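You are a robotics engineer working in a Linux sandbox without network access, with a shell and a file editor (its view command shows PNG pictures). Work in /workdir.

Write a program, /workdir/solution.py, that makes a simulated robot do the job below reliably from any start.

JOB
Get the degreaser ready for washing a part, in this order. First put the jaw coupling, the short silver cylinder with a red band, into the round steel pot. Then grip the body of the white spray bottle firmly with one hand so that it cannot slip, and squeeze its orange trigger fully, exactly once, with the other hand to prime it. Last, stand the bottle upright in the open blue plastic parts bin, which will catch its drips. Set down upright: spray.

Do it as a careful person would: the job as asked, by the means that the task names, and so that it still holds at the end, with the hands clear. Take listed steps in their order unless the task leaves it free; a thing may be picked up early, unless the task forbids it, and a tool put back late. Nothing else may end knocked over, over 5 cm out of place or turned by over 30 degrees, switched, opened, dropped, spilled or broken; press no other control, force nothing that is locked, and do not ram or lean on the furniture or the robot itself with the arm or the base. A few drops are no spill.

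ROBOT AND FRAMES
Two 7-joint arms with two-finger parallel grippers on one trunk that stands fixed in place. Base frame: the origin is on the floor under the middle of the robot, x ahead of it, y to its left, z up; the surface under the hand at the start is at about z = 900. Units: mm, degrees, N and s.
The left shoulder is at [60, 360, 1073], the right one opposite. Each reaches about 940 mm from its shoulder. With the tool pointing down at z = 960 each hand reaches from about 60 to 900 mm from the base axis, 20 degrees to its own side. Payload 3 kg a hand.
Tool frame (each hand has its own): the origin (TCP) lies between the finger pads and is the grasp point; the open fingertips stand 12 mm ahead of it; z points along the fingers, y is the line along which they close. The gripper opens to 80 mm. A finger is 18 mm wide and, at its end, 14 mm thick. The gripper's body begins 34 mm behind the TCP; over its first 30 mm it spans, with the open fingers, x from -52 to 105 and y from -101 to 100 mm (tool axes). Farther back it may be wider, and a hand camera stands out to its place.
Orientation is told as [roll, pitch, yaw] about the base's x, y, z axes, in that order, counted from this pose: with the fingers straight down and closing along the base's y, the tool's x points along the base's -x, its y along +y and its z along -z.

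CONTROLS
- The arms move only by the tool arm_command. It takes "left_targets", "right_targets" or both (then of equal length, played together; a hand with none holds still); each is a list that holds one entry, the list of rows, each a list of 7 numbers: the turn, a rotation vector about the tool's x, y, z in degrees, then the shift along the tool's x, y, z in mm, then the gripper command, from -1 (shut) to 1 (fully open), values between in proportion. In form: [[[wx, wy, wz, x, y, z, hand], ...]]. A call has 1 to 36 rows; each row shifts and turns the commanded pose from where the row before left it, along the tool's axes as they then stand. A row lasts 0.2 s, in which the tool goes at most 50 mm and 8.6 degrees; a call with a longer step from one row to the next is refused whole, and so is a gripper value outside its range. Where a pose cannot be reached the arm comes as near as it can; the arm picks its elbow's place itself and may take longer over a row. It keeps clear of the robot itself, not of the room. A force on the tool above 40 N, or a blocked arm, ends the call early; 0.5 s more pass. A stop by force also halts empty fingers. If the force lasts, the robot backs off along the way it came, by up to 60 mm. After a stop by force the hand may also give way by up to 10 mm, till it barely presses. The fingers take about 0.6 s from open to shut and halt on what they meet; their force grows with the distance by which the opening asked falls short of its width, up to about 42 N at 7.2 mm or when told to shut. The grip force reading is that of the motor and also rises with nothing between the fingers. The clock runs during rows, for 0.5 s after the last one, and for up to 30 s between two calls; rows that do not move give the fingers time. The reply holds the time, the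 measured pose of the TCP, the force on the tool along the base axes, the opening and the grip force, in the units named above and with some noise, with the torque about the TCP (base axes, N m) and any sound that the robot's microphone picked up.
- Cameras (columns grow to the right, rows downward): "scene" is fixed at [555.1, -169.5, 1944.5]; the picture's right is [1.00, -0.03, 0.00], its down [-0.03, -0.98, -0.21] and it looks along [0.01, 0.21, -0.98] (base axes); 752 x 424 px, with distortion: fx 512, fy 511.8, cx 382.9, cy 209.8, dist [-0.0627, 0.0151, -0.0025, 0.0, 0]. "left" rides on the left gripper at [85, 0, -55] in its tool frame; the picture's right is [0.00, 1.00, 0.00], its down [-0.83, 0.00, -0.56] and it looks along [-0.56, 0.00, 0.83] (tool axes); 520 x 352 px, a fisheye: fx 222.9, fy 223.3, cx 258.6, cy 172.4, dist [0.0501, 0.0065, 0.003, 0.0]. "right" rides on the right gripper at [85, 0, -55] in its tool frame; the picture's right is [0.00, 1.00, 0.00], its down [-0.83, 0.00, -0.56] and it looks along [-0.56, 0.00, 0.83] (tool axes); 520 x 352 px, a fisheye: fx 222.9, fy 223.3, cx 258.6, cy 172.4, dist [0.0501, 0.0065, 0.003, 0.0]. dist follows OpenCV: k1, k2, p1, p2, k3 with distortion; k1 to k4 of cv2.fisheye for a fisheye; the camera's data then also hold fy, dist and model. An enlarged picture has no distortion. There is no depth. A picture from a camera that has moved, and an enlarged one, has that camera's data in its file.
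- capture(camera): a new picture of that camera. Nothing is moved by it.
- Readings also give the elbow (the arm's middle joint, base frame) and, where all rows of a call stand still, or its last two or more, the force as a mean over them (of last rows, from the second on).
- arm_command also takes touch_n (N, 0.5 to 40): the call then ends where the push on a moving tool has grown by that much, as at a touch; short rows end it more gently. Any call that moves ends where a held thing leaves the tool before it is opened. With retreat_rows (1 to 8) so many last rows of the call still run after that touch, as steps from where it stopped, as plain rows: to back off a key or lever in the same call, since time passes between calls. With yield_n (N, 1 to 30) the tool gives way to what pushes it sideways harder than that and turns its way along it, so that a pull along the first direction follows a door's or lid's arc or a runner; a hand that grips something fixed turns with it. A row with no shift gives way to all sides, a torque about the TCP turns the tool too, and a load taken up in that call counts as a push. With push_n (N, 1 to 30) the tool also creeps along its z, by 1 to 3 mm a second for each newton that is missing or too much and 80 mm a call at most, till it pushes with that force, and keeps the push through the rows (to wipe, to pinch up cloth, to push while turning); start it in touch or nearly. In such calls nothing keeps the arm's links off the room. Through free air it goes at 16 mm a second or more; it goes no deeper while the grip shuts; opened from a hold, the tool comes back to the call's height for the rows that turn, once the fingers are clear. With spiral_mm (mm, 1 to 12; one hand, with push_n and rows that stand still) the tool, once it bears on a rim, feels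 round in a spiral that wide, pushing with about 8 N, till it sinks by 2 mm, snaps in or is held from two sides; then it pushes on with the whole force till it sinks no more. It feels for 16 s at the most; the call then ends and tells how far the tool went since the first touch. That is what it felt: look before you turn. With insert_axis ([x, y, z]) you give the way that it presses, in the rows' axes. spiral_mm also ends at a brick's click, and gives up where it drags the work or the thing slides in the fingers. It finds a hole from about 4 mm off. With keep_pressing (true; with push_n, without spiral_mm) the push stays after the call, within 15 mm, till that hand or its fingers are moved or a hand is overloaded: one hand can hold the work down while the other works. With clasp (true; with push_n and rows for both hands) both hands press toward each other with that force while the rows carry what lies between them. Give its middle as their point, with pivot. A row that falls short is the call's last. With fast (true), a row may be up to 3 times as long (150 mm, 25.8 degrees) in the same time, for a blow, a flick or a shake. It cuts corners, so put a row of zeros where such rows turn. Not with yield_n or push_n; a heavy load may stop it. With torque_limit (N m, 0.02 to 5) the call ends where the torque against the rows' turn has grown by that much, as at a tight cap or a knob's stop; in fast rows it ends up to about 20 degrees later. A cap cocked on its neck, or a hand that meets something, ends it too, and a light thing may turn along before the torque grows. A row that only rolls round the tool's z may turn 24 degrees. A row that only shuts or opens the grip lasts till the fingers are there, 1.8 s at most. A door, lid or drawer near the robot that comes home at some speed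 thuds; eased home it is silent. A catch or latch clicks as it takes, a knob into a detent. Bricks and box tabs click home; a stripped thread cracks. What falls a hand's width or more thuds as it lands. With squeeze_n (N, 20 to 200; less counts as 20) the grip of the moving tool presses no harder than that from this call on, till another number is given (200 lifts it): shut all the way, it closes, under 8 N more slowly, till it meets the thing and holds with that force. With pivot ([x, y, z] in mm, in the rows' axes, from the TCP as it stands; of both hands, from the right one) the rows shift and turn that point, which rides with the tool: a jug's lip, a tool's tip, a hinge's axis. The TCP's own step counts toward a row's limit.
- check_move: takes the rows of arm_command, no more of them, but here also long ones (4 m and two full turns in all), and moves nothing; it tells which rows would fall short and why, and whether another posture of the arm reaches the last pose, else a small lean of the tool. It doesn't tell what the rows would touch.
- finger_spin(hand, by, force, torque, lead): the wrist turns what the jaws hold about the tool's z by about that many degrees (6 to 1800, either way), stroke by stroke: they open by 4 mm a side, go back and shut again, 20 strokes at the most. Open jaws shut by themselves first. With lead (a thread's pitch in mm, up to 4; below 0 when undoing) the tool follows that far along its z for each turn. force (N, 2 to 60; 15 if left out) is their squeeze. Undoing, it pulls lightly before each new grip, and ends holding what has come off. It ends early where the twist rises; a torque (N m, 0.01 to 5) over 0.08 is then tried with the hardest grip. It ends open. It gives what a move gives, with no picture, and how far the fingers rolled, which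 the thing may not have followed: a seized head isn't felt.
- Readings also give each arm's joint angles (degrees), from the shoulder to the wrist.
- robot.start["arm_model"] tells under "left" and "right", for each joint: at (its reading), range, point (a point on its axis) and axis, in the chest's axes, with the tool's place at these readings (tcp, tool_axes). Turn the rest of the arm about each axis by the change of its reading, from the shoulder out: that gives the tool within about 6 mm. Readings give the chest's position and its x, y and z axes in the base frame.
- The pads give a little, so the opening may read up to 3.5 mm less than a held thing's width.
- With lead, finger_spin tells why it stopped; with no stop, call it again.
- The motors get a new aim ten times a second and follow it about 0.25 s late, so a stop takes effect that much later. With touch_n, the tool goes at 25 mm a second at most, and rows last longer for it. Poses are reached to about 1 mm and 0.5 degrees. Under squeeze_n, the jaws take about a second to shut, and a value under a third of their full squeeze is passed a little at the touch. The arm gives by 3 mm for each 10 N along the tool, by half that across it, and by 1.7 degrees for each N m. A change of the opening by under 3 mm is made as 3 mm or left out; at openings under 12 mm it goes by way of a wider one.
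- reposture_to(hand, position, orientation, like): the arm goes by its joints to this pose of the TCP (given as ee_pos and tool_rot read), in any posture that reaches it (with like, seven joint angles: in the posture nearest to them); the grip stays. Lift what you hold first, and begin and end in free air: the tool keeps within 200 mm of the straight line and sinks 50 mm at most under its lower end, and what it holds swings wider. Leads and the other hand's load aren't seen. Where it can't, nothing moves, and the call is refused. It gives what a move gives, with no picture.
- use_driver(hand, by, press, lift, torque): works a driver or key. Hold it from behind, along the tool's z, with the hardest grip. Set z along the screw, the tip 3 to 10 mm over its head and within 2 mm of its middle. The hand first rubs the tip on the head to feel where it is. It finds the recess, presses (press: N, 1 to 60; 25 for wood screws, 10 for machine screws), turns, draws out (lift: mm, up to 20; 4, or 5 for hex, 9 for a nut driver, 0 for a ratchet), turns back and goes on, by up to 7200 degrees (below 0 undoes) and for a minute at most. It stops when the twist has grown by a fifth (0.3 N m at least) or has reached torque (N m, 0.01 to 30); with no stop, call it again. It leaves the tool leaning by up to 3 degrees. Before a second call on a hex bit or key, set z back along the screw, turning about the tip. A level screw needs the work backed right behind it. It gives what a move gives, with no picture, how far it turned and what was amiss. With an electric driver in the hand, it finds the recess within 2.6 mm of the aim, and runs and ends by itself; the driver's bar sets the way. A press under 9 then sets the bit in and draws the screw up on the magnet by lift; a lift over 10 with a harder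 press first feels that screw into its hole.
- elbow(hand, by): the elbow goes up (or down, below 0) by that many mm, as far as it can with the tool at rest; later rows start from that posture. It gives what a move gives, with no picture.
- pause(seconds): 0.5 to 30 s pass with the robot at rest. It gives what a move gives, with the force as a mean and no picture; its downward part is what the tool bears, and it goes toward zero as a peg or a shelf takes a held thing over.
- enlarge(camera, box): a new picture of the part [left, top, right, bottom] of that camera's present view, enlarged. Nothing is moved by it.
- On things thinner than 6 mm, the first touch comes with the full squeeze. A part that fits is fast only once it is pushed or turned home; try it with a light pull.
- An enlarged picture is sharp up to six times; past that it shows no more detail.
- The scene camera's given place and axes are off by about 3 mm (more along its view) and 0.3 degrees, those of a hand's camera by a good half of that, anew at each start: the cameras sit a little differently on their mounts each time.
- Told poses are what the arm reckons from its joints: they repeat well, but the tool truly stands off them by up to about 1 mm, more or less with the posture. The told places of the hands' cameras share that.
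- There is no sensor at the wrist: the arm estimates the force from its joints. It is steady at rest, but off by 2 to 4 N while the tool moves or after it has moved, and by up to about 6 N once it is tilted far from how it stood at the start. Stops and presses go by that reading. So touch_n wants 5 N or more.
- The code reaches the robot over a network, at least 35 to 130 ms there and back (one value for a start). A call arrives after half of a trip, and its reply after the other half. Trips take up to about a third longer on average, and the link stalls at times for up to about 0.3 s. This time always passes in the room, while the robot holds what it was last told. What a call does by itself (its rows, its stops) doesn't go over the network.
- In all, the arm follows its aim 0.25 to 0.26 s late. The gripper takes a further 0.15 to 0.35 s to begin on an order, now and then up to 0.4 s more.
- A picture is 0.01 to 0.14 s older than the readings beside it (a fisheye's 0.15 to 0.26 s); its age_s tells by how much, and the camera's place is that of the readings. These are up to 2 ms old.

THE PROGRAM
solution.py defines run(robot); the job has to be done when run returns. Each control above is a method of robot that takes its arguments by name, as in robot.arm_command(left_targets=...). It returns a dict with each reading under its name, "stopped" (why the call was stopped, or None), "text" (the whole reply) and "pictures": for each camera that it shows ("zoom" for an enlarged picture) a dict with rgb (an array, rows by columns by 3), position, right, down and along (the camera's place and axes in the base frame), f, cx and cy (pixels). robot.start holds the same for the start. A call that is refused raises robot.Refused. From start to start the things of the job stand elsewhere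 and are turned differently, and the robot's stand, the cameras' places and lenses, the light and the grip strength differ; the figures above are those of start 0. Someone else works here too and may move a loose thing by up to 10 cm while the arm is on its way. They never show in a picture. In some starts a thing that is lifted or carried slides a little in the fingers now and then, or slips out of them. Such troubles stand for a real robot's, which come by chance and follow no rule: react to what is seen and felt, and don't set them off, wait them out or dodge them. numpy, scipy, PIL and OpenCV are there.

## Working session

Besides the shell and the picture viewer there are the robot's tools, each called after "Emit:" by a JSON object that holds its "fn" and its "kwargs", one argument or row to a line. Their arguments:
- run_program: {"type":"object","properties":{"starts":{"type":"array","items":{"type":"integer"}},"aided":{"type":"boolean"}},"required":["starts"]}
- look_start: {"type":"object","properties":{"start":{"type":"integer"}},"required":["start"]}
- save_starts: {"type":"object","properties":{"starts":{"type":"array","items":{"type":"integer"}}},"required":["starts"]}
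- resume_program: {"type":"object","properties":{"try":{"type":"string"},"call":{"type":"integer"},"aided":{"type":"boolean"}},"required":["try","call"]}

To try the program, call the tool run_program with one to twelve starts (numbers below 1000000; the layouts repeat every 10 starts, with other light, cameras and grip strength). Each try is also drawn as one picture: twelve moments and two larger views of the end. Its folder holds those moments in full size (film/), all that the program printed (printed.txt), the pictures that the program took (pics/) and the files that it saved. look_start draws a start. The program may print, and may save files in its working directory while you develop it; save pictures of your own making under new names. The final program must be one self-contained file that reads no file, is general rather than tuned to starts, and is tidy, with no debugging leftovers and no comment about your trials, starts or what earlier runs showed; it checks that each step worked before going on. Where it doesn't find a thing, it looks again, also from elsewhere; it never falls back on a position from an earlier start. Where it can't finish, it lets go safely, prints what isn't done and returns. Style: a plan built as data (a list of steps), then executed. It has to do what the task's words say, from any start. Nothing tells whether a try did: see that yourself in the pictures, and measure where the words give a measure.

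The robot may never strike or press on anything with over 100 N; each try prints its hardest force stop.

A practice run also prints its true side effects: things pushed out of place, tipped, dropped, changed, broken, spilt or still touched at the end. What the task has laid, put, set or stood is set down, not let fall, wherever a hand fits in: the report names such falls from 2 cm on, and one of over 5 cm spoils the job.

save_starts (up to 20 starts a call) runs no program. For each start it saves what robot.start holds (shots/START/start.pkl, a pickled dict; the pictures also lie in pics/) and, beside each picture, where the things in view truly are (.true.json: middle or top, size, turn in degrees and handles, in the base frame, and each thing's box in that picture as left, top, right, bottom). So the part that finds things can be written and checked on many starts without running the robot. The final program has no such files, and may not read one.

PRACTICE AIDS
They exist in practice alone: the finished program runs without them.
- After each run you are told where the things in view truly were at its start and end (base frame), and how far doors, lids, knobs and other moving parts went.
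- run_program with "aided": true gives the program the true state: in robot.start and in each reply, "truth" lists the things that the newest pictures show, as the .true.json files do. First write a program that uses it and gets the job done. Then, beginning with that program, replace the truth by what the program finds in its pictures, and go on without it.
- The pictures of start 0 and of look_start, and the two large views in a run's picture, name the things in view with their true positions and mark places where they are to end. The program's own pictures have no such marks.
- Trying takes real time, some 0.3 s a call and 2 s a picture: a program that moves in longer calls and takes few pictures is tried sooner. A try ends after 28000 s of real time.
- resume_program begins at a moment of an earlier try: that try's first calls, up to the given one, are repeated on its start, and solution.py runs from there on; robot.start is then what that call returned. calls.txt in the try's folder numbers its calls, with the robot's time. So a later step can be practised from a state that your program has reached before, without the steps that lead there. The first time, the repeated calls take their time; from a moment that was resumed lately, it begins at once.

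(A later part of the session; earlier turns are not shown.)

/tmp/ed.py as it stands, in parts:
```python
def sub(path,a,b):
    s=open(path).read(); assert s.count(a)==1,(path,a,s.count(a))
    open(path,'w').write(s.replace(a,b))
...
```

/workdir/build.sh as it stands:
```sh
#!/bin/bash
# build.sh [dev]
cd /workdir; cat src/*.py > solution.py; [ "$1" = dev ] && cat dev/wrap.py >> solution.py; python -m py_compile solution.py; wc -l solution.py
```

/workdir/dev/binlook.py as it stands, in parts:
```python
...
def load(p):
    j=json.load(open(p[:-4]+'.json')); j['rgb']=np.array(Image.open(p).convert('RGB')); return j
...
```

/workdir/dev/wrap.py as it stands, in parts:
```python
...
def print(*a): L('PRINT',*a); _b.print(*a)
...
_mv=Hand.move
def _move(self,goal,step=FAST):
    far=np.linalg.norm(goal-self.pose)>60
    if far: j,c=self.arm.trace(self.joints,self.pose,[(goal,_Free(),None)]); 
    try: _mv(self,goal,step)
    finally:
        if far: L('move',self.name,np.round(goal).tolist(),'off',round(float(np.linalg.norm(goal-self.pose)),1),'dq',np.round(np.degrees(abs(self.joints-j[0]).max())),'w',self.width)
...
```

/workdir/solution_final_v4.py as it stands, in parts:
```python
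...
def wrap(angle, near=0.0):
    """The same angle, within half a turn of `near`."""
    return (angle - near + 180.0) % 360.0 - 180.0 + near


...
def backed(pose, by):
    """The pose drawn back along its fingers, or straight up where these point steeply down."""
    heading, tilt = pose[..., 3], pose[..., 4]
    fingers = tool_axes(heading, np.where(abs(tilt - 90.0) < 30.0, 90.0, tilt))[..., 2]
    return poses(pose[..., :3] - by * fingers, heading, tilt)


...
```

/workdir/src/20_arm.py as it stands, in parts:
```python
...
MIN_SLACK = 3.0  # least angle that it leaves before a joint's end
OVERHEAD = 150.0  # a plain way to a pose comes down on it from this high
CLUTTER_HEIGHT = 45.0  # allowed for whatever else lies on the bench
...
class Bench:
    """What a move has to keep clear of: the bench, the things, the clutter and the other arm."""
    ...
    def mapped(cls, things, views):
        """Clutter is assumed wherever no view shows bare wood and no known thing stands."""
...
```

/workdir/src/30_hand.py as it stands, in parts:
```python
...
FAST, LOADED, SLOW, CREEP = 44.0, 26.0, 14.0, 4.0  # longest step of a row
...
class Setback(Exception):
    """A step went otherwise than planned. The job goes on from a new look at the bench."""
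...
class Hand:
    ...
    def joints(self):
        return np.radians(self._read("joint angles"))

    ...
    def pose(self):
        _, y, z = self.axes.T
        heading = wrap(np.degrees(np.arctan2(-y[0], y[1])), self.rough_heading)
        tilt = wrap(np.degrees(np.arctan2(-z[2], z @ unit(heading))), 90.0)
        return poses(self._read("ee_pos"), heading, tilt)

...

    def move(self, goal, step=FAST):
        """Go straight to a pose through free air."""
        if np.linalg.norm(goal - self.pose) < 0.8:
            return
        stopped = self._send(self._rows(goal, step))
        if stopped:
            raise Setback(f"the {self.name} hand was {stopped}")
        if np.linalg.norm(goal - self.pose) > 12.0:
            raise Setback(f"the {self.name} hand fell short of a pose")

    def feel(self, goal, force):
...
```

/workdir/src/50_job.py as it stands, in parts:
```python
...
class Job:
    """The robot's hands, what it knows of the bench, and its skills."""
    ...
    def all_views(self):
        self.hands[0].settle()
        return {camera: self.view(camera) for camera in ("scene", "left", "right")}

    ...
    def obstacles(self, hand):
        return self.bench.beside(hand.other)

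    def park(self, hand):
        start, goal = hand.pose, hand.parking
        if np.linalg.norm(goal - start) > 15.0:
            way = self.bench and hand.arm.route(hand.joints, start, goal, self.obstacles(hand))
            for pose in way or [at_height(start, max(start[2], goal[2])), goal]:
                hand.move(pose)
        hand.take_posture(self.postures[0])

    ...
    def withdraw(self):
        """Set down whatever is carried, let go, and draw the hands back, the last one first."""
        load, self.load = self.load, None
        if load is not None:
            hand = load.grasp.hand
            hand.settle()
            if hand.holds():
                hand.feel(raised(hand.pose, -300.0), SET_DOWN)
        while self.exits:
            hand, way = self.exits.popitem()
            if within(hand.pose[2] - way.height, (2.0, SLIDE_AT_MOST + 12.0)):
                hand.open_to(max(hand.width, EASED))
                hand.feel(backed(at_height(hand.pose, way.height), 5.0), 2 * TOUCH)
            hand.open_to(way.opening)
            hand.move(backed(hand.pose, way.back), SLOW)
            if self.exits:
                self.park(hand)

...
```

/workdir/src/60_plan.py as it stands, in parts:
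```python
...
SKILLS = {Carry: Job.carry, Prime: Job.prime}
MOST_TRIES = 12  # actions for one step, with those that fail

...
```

```bash
cd /workdir; cmp solution.py solution_final_v4.py && echo same; cut -c1-60 runs/053_start172/calls.txt | sed -n 1,135p | awk '{printf "%s:%s:%s  ", $1,$2,substr($4,1,4)}'; echo; ls runs/053_start172/film; sed -n '/^class Arm/,$p' src/20_arm.py
```

```text
same
1:1.2:arm_  2:4.3:arm_  3:5.2:repo  4:6.0:arm_  5:8.7:arm_  6:9.6:repo  7:10.7:paus  8:10.8:capt  9:10.8:capt  10:10.9:capt  11:17.1:enla  12:17.4:enla  13:17.9:enla  14:24.8:arm_  15:25.5:arm_  16:26.6:paus  17:26.7:capt  18:28.9:arm_  19:29.9:paus  20:30.0:capt  21:34.2:arm_  22:35.3:paus  23:35.4:capt  24:37.6:arm_  25:41.2:arm_  26:42.7:arm_  27:46.3:arm_  28:48.7:arm_  29:51.5:arm_  30:52.5:paus  31:54.5:arm_  32:56.9:arm_  33:58.6:arm_  34:59.6:paus  35:59.7:capt  36:59.8:capt  37:59.9:capt  38:65.1:arm_  39:66.2:paus  40:66.2:capt  41:66.3:capt  42:66.4:capt  43:71.2:arm_  44:72.3:paus  45:72.4:capt  46:72.5:capt  47:72.5:capt  48:77.7:arm_  49:78.8:paus  50:78.8:capt  51:78.9:capt  52:79.0:capt  53:83.8:arm_  54:87.9:arm_  55:90.1:arm_  56:91.2:repo  57:92.2:paus  58:92.3:capt  59:92.4:capt  60:92.5:capt  61:98.6:enla  62:99.0:enla  63:99.5:enla  64:102.2:arm_  65:108.4:arm_  66:109.2:arm_  67:110.2:paus  68:110.3:capt  69:112.5:arm_  70:113.6:paus  71:113.7:capt  72:115.9:arm_  73:117.0:paus  74:117.1:capt  75:117.2:capt  76:117.2:capt  77:124.2:arm_  78:125.4:arm_  79:128.5:arm_  80:129.6:paus  81:129.7:capt  82:129.8:capt  83:129.8:capt  84:135.9:enla  85:136.3:enla  86:136.8:enla  87:143.6:arm_  88:146.2:arm_  89:147.2:paus  90:147.3:capt  91:149.6:arm_  92:150.7:paus  93:150.8:capt  94:155.0:arm_  95:156.0:paus  96:156.1:capt  97:158.5:arm_  98:160.7:arm_  99:161.8:paus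  100:163.5:arm_  101:166.7:arm_  102:167.7:paus  103:167.8:capt  104:167.9:capt  105:167.9:capt  106:174.3:arm_  107:176.1:arm_  108:177.7:arm_  109:178.8:paus  110:178.8:capt  111:178.9:capt  112:179.0:capt  113:184.4:enla  114:184.8:enla  115:189.4:arm_  116:193.8:arm_  117:196.3:arm_  118:197.4:paus  119:197.4:capt  120:199.7:arm_  121:200.7:paus  122:200.8:capt  123:205.0:arm_  124:206.1:paus  125:206.2:capt  126:208.6:arm_  127:212.0:arm_  128:217.2:arm_  129:218.0:arm_  130:218.7:arm_  131:221.9:arm_  132:227.8:arm_  133:229.3:arm_  134:230.3:paus  135:231.9:arm_  
00_0s.png
01_30s.png
02_60s.png
03_72s.png
04_108s.png
05_146s.png
06_189s.png
07_262s.png
08_356s.png
09_403s.png
10_447s.png
11_483s.png
class Arm:
    """An arm's kinematics, for many moves at once. The arm takes the least joint motion."""

    def __init__(self, model, chest_position, chest_axes, side):
        chest, self.side = np.array(chest_axes, float), side
        self.rest = np.radians(model["at"])
        self.limits = np.radians(model["range"]).T
        self.points = np.array(model["point"]) @ chest + chest_position
        self.axes = np.array(model["axis"]) @ chest
        self.axes /= np.linalg.norm(self.axes, axis=1, keepdims=True)
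        self.crosses = [np.cross(np.eye(3), axis) for axis in self.axes]
        self.tcp = np.array(model["tcp"]) @ chest + chest_position
        self.tool = Rotation.from_matrix((np.array(model["tool_axes"]) @ chest).T).as_matrix()
        self.shoulder = self.points[1]

    def forward(self, joints):
        """The TCP, the tool's axes, and each joint's point and axis."""
        turn, shift = np.tile(np.eye(3), (len(joints), 1, 1)), np.zeros((len(joints), 3))
        points, axes = [], []
        for i, cross in enumerate(self.crosses):
            points.append(turn @ self.points[i] + shift)
            axes.append(turn @ self.axes[i])
            angle = (joints[:, i] - self.rest[i])[:, None, None]
            turn = turn @ (np.eye(3) + np.sin(angle) * cross + (1 - np.cos(angle)) * cross @ cross)
            shift = points[-1] - turn @ self.points[i]
        return turn @ self.tcp + shift, turn @ self.tool, np.stack(points, 1), np.stack(axes, 1)

    def _cover(self, tcp, tool, points, axes):
        upper, elbow, wrist = points[:, 2], points[:, 3], points[:, 4]
        back = axes[:, 4] * np.sign(((elbow - wrist) * axes[:, 4]).sum(-1))[:, None]
        bulge = -self.side * axes[:, 5]  # the two forearms curve out to opposite sides
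        flange = tcp - 207.0 * tool[..., 2]
        links = [(upper, 75), (elbow + 55 * axes[:, 3], 65), (elbow - 55 * axes[:, 3], 65),
                 (wrist + 330 * back, 65), (wrist + 260 * back, 60),
                 (wrist + 195 * back + 45 * bulge, 55), (wrist + 130 * back + 75 * bulge, 42),
                 (wrist + 65 * back + 80 * bulge, 45), (wrist + 75 * bulge, 58), (wrist, 60),
                 ((wrist + flange) / 2, 55)]
        links = np.stack([np.column_stack([c, np.full(len(c), r)]) for c, r in links], 1)
        return np.concatenate([links, on_tool(HAND_BALLS, tcp, tool)], 1)

    def balls(self, joints):
        """Balls that cover the arm in each of the postures."""
        return self._cover(*self.forward(np.atleast_2d(joints)))

    def _gap(self, state, bench, load):
        gap = bench.gap(self._cover(*state))
        if load is not None:
            gap = np.minimum(gap, bench.gap(on_tool(load, *state[:2]), table=False))
        return gap

    def _strain(self, joints):
        """A cost for postures near a joint's end or near full stretch, and the least slack."""
        slack = np.degrees(np.minimum(joints - self.limits[0], self.limits[1] - joints))
        slack[:, 3] = np.minimum(slack[:, 3], np.degrees(joints[:, 3]) - 32.0)
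        return 2 * (ramp(slack, 30.0, MIN_SLACK) ** 2).sum(1), slack.min(1)

    def trace(self, joints, start, moves, margin=0.0):
        """Follow straight moves, each (poses, bench, load), for many cases at once.

        Gives the joints at the end and a cost, which is infinite where the moves can't be made.
        An arm that starts too near to something may move, as long as it gets no nearer.
        """
        start, *goals = np.broadcast_arrays(np.atleast_2d(start), *[move[0] for move in moves])
        joints = np.array(np.broadcast_to(joints, (len(start), 7)))
        cost = np.zeros(len(start))
        for goal, (_, bench, load) in zip(goals, moves):
            alive = np.isfinite(cost)
            if alive.any():
                joints[alive], more = self._follow(joints[alive], start[alive], goal[alive],
                                                   bench.cases(alive), load, margin)
                cost[alive] += more
            start = goal
        return joints, cost

    def _follow(self, joints, start, goal, bench, load, margin):
        span = np.maximum(np.linalg.norm((goal - start)[:, :3], axis=1),
                          4.0 * abs(goal - start)[:, 3:].max(1))
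        steps = int(np.clip(span.max() / 25.0, 2, 22))
        cost, state = span / 300.0, self.forward(joints)
        least_gap = np.minimum(MIN_GAP + margin, self._gap(state, bench, load) - 1.5)
        least_slack = np.minimum(MIN_SLACK + margin, self._strain(joints)[1] - 0.5)
        for share in np.append(np.arange(1, steps + 1) / steps, 1.0):
            aim = start + share * (goal - start)
            tcp, tool, points, axes = state
            twist = np.cross(tool, tool_axes(aim[:, 3], aim[:, 4]), axis=1).sum(2) / 2
            error = np.hstack([(aim[:, :3] - tcp) / 1000.0, twist])
            jacobian = np.dstack([np.cross(axes, tcp[:, None] - points) / 1000.0, axes])
            square = jacobian.transpose(0, 2, 1) @ jacobian + 1e-5 * np.eye(6)
            change = (jacobian @ np.linalg.solve(square, error[..., None]))[..., 0]
            joints = joints + change.clip(-0.5, 0.5)
            state = self.forward(joints)
            gap, (strain, slack) = self._gap(state, bench, load), self._strain(joints)
            cost += 0.15 * abs(change).sum(1) + (strain + 4 * ramp(gap, 60.0, MIN_GAP) ** 2) / steps
            lurches = abs(change).max(1) > 0.1 + 0.012 * span / steps
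            cost[lurches | (gap < least_gap) | (slack < least_slack)] = np.inf
        cost[np.linalg.norm(state[0] - goal[:, :3], axis=1) > 3.0] = np.inf
        return joints, cost

    def route(self, joints, start, goal, bench, load=None, then=(), margin=0.0):
        """Waypoints of a clear way to a pose, after which the moves `then` work too; or None.

        With a load, the way keeps the goal's tilt and height.
        """
        random = np.random.default_rng(0)
        for count in (100, 600):
            shares = np.stack([random.uniform(0, 0.5, count), random.uniform(0.5, 1, count)])
            detours = random.uniform([-240, -240, 0, -30, -40], [120, 240, 260, 30, 40],
                                     (2, count, 5)) * random.uniform(0, 1, (count, 1))
            ways = start + shares[..., None] * (goal - start) + detours
            ways[:, 0] = [start + (goal - start) / 3, goal - (goal - start) / 3]
            ways[:, 1], ways[:, 2] = raised(goal, OVERHEAD), raised(start, OVERHEAD)
            ways[:, 3:9] = [[start], [goal]]
            ways[:, 3:9, 2] = np.maximum(ways[:, 3:9, 2], TABLE_Z + np.linspace(200, 460, 6))
            ways[..., 4] = ways[..., 4].clip(min(start[4], goal[4]), max(start[4], goal[4]))
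            if load is not None:
                ways[..., 2], ways[..., 4] = goal[2], goal[4]
            moves = [(pose, bench, load) for pose in (*ways, goal)] + list(then)
            _, cost = self.trace(joints, start, moves, margin)
            best = int(np.argmin(cost))
            if np.isfinite(cost[best]):
                return [goal] if best == 0 else [*ways[:, best], goal]
        return None
```

View /workdir/runs/053_start172/film.png

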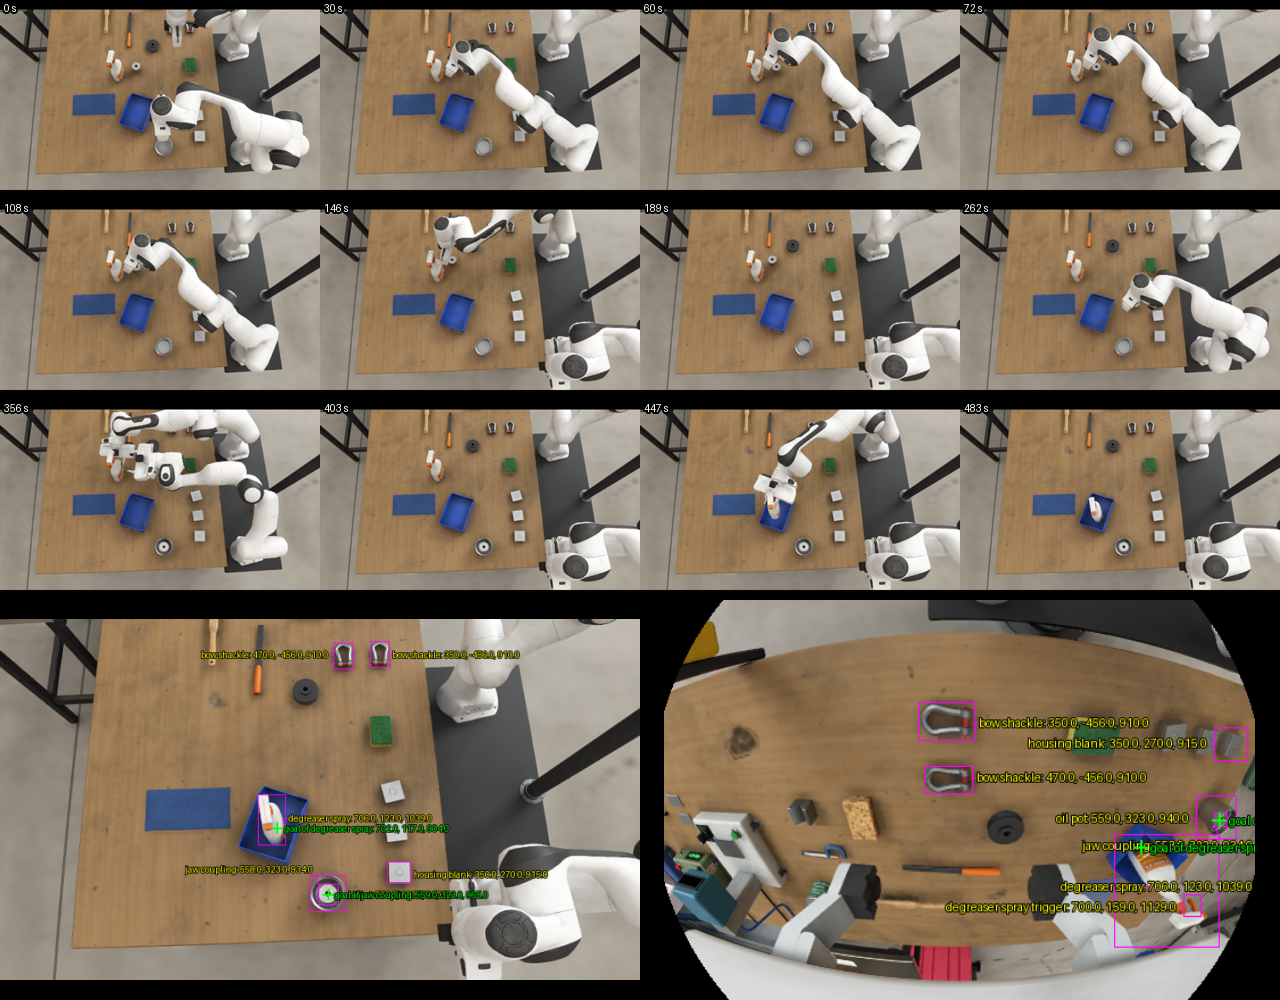

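```bash
cd /workdir; cat > solution.py <<'E'
import pickle
def run(robot):
    s = robot.start
    print({k: s[k] for k in s if k.startswith(("left_ee", "left_tool", "left_grip", "left_joint", "stopped", "time"))})
    print(s["text"][:400])
    pickle.dump({k: v for k, v in s.items() if k != "pictures"}, open("state.pkl", "wb"))
E
python3 - <<'E'
import json,glob,numpy as np
for f in sorted(glob.glob('/workdir/runs/053_start172/pics/*_left.json'))[:16]:
    j=json.load(open(f)); r,d,a=(np.array(j[k]) for k in('right','down','along'))
    x=-0.83*d-0.56*a; z=-0.56*d+0.83*a
    print(f[-13:-5],np.round(np.array(j['position'])-85*x+55*z),np.round(z,2))
E
```

```text
000_left [ 564.  216. 1208.] [ 0.  0. -1.]
011_left [ 300.  431. 1290.] [ 0.  0. -1.]
021_left [ 703. -163. 1062.] [ 0.23 -0.14 -0.97]
025_left [ 703. -163.  997.] [ 0.23 -0.13 -0.97]
029_left [ 703. -164.  953.] [ 0.23 -0.13 -0.97]
046_left [ 699. -162. 1112.] [ 0.23 -0.14 -0.96]
052_left [ 698. -160. 1116.] [ 0.23 -0.13 -0.96]
058_left [ 698. -159. 1120.] [ 0.23 -0.13 -0.96]
064_left [ 697. -158. 1123.] [ 0.23 -0.13 -0.96]
073_left [ 300.  431. 1290.] [ 0.  0. -1.]
084_left [ 701. -159. 1062.] [ 0.23 -0.13 -0.97]
087_left [ 700. -160.  997.] [ 0.23 -0.13 -0.97]
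092_left [ 700. -159. 1062.] [ 0.23 -0.13 -0.97]
100_left [ 301.  430. 1290.] [ 0.  0. -1.]
126_left [ 301.  430. 1290.] [ 0.  0. -1.]
134_left [ 301.  430. 1290.] [ 0.  0. -1.]
```

Emit:
{"fn": "resume_program", "kwargs": {
  "try": "053_start172",
  "call": 33
}}

```text
start 172: the program ran to its end; ended at 59 s after 0 calls; force stops 0; side effects: none; picture: runs/054_start172/film.png
truly, at the start (base frame, mm): jaw coupling middle [705.0, -166.0, 928.0], turned -61.0 degrees; oil pot middle [559.0, 322.0, 940.0], turned 90.0 degrees; degreaser spray middle [818.0, -140.0, 1035.0], turned -99.0 degrees; degreaser spray trigger middle [824.0, -103.0, 1125.0], turned to -0.0 degrees (shut 0.0, open 20.0); blue parts bin top [702.0, 117.0, 904.0], turned -20.0 degrees; blue parts bin middle [702.0, 117.0, 945.0], turned -20.0 degrees; housing blank middle [350.0, 270.0, 915.0], turned -93.0 degrees; housing blank middle [350.0, 150.0, 915.0], turned -86.0 degrees; sponge middle [370.0, -170.0, 916.0]; housing blank middle [350.0, 30.0, 915.0], turned -79.0 degrees; belt pulley middle [600.0, -321.0, 915.0], turned -93.0 degrees
truly, at the end (base frame, mm): jaw coupling middle [703.0, -162.0, 928.0], turned -30.0 degrees; oil pot middle [559.0, 322.0, 940.0], turned 90.0 degrees; degreaser spray middle [818.0, -140.0, 1035.0], turned -99.0 degrees; degreaser spray trigger middle [824.0, -103.0, 1125.0], turned to -0.0 degrees (shut 0.0, open 20.0); blue parts bin top [702.0, 117.0, 904.0], turned -20.0 degrees; belt pulley middle [600.0, -321.0, 915.0], turned -93.0 degrees; hand file middle [750.0, -450.0, 911.0], turned -93.0 degrees; blue parts bin middle [702.0, 117.0, 945.0], turned -20.0 degrees; sponge middle [370.0, -170.0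, 916.0]; bow shackle middle [350.0, -456.0, 910.0], turned -93.0 degrees; shop rag middle [970.0, 56.0, 901.0], its own corners [[839.0, 116.0, 901.0], [839.0, 113.0, 903.0], [1099.0, 112.0, 903.0], [1100.0, 114.0, 901.0]], 52% lying open; bow shackle middle [470.0, -456.0, 910.0], turned -86.0 degrees; housing blank middle [350.0, 30.0, 915.0], turned -79.0 degrees
truly, parts that move: degreaser spray trigger turns from 0 (shut) to 20 (open) degrees: -0 at the start, -0 to -0 on the way, -0 at the end
{'stopped': None, 'time_s': 58.6, 'left_ee_pos': [699.0, -162.2, 1111.1], 'left_tool_rot': [-0.1, -15.3, -29.9], 'left_grip_width': 42.0, 'left_joint angles': [38.3, 58.1, 5.4, 26.6, -7.4, 80.3, 10.9]}
time_s: 58.6
left_ee_pos: [699.0, -162.2, 1111.1]
left_tool_rot: [-0.1, -15.3, -29.9]
left_force: [-0.2, 0.2, 0.0]
left_wrist_torque: [0.06, 0.05, -0.12]
left_grip_width: 42.0
left_grasp_force: 0.0
left_joint angles: [38.3, 58.1, 5.4, 26.6, -7.4, 80.3, 10.9]
left_elbow: [300.1, 160.8, 1170.0]
left hand out of reach, approached as far as the arm can: row 2 (row 2: the arm is stretched; short by 27.
```

```bash
cd /workdir; rm -rf src_v6; cp -r src src_v6; python3 - <<'E'
import sys; sys.path.insert(0,'/tmp')
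from ed import *
sub('src/20_arm.py','''OVERHEAD = 150.0''','''STRETCHED = 32.0  # the elbow's angle below which the arm is all but straight
OVERHEAD = 150.0''')
sub('src/20_arm.py','np.degrees(joints[:, 3]) - 32.0)','np.degrees(joints[:, 3]) - STRETCHED)')
sub('src/30_hand.py','''    def move(self, goal, step=FAST):
''','''    def move(self, goal, step=FAST, short_by=12.0):
''')
sub('src/30_hand.py','''        if np.linalg.norm(goal - self.pose) > 12.0:
            raise Setback(f"the {self.name} hand fell short of a pose")
''','''        if np.linalg.norm(goal - self.pose) > short_by:
            raise Setback(f"the {self.name} hand fell short of a pose")

    def bend_elbow(self):
        """Draw a stretched arm in a little, so that its moves can be foreseen again."""
        if np.degrees(self.joints[3]) < STRETCHED:
            inward = np.append((self.arm.shoulder - self.pose[:3])[:2], np.zeros(3))
            self.move(self.pose + 12.0 * inward / np.linalg.norm(inward), CREEP, short_by=np.inf)
''')
sub('src/50_job.py','''        start, goal = hand.pose, hand.parking
        if np.linalg.norm(goal - start) > 15.0:
''','''        hand.bend_elbow()
        start, goal = hand.pose, hand.parking
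        if np.linalg.norm(goal - start) > 15.0:
''')
sub('src/50_job.py','hand.move(backed(hand.pose, way.back), SLOW)','hand.move(backed(hand.pose, way.back), SLOW, short_by=np.inf)')
sub('src/60_plan.py','MOST_TRIES = 12','MOST_TRIES = 16')
sub('dev/wrap.py','def _move(self,goal,step=FAST):','def _move(self,goal,step=FAST,**k):')
sub('dev/wrap.py','try: _mv(self,goal,step)','try: _mv(self,goal,step,**k)')
E
./build.sh; awk 'length>100' solution.py; diff solution_final_v4.py solution.py; cp solution.py solution_final_v5.py
cat >> solution.py <<'E'


def run(robot):
    job = Job(robot)
    left = job.hands[0]
    places = {"coupling": np.array([705., -166, 900, 0]), "pot": np.array([559., 322, 900, 0]),
              "bottle": np.array([817.5, -143, 900, 81]), "bin": np.array([702., 117, 900, -110])}
    job.bench = Bench.mapped(places, list(job.all_views().values()))
    left.rough_heading = -30.0
    left.grip_order = 0.05
    route = lambda: left.arm.route(left.joints, left.pose, left.parking, job.obstacles(left))
    print("before", np.round(left.pose), np.round(np.degrees(left.joints)), "route", route() is not None)
    left.bend_elbow()
    print("bent", np.round(left.pose), np.round(np.degrees(left.joints)), "route", route() is not None)
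    job.park(left)
    print("parked", np.round(left.pose), np.round(np.degrees(left.joints)))
E
```

```text
1538 solution.py
497a498
> STRETCHED = 32.0  # the elbow's angle below which the arm is all but straight
660c661
<         slack[:, 3] = np.minimum(slack[:, 3], np.degrees(joints[:, 3]) - 32.0)
---
>         slack[:, 3] = np.minimum(slack[:, 3], np.degrees(joints[:, 3]) - STRETCHED)
827c828
<     def move(self, goal, step=FAST):
---
>     def move(self, goal, step=FAST, short_by=12.0):
834c835
<         if np.linalg.norm(goal - self.pose) > 12.0:
---
>         if np.linalg.norm(goal - self.pose) > short_by:
836a838,843
>     def bend_elbow(self):
>         """Draw a stretched arm in a little, so that its moves can be foreseen again."""
>         if np.degrees(self.joints[3]) < STRETCHED:
>             inward = np.append((self.arm.shoulder - self.pose[:3])[:2], np.zeros(3))
>             self.move(self.pose + 12.0 * inward / np.linalg.norm(inward), CREEP, short_by=np.inf)
> 
1238a1246
>         hand.bend_elbow()
1292c1300
<             hand.move(backed(hand.pose, way.back), SLOW)
---
>             hand.move(backed(hand.pose, way.back), SLOW, short_by=np.inf)
1493c1501
< MOST_TRIES = 12  # actions for one step, with those that fail
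---
> MOST_TRIES = 16  # actions for one step, with those that fail
```

Emit:
{"fn": "resume_program", "kwargs": {
  "try": "053_start172",
  "call": 33
}}

```text
start 172: the program ran to its end; ended at 71 s after 9 calls; force stops 0; side effects: none; picture: runs/055_start172/film.png
truly, at the start (base frame, mm): jaw coupling middle [705.0, -166.0, 928.0], turned -61.0 degrees; oil pot middle [559.0, 322.0, 940.0], turned 90.0 degrees; degreaser spray middle [818.0, -140.0, 1035.0], turned -99.0 degrees; degreaser spray trigger middle [824.0, -103.0, 1125.0], turned to -0.0 degrees (shut 0.0, open 20.0); blue parts bin top [702.0, 117.0, 904.0], turned -20.0 degrees; blue parts bin middle [702.0, 117.0, 945.0], turned -20.0 degrees; housing blank middle [350.0, 270.0, 915.0], turned -93.0 degrees; housing blank middle [350.0, 150.0, 915.0], turned -86.0 degrees; sponge middle [370.0, -170.0, 916.0]; housing blank middle [350.0, 30.0, 915.0], turned -79.0 degrees; belt pulley middle [600.0, -321.0, 915.0], turned -93.0 degrees
truly, at the end (base frame, mm): jaw coupling middle [703.0, -162.0, 928.0], turned -30.0 degrees; oil pot middle [559.0, 322.0, 940.0], turned 90.0 degrees; degreaser spray middle [818.0, -140.0, 1035.0], turned -99.0 degrees; degreaser spray trigger middle [824.0, -103.0, 1125.0], turned to -0.0 degrees (shut 0.0, open 20.0); blue parts bin top [702.0, 117.0, 904.0], turned -20.0 degrees; bow shackle middle [350.0, -456.0, 910.0], turned -93.0 degrees; housing blank middle [350.0, 270.0, 915.0], turned -93.0 degrees; bow shackle middle [470.0, -456.0, 910.0], turned -86.0 degrees
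truly, parts that move: degreaser spray trigger turns from 0 (shut) to 20 (open) degrees: -0 at the start, -0 to -0 on the way, -0 at the end
before [ 699. -162. 1111.  -30.   75.] [38. 58.  6. 27. -7. 80. 11.] route False
bent [ 690. -154. 1112.  -30.   75.] [37. 46.  5. 48. -6. 71. 12.] route True
parked [ 300.  430. 1290.   -0.   90.] [ -0. -52.  -8. 129.  -7. 103.  -7.]
```

```bash
cd /workdir; ./build.sh; cmp solution.py solution_final_v5.py && echo final; grep -c "def run" solution.py
```

```text
1538 solution.py
final
1
```

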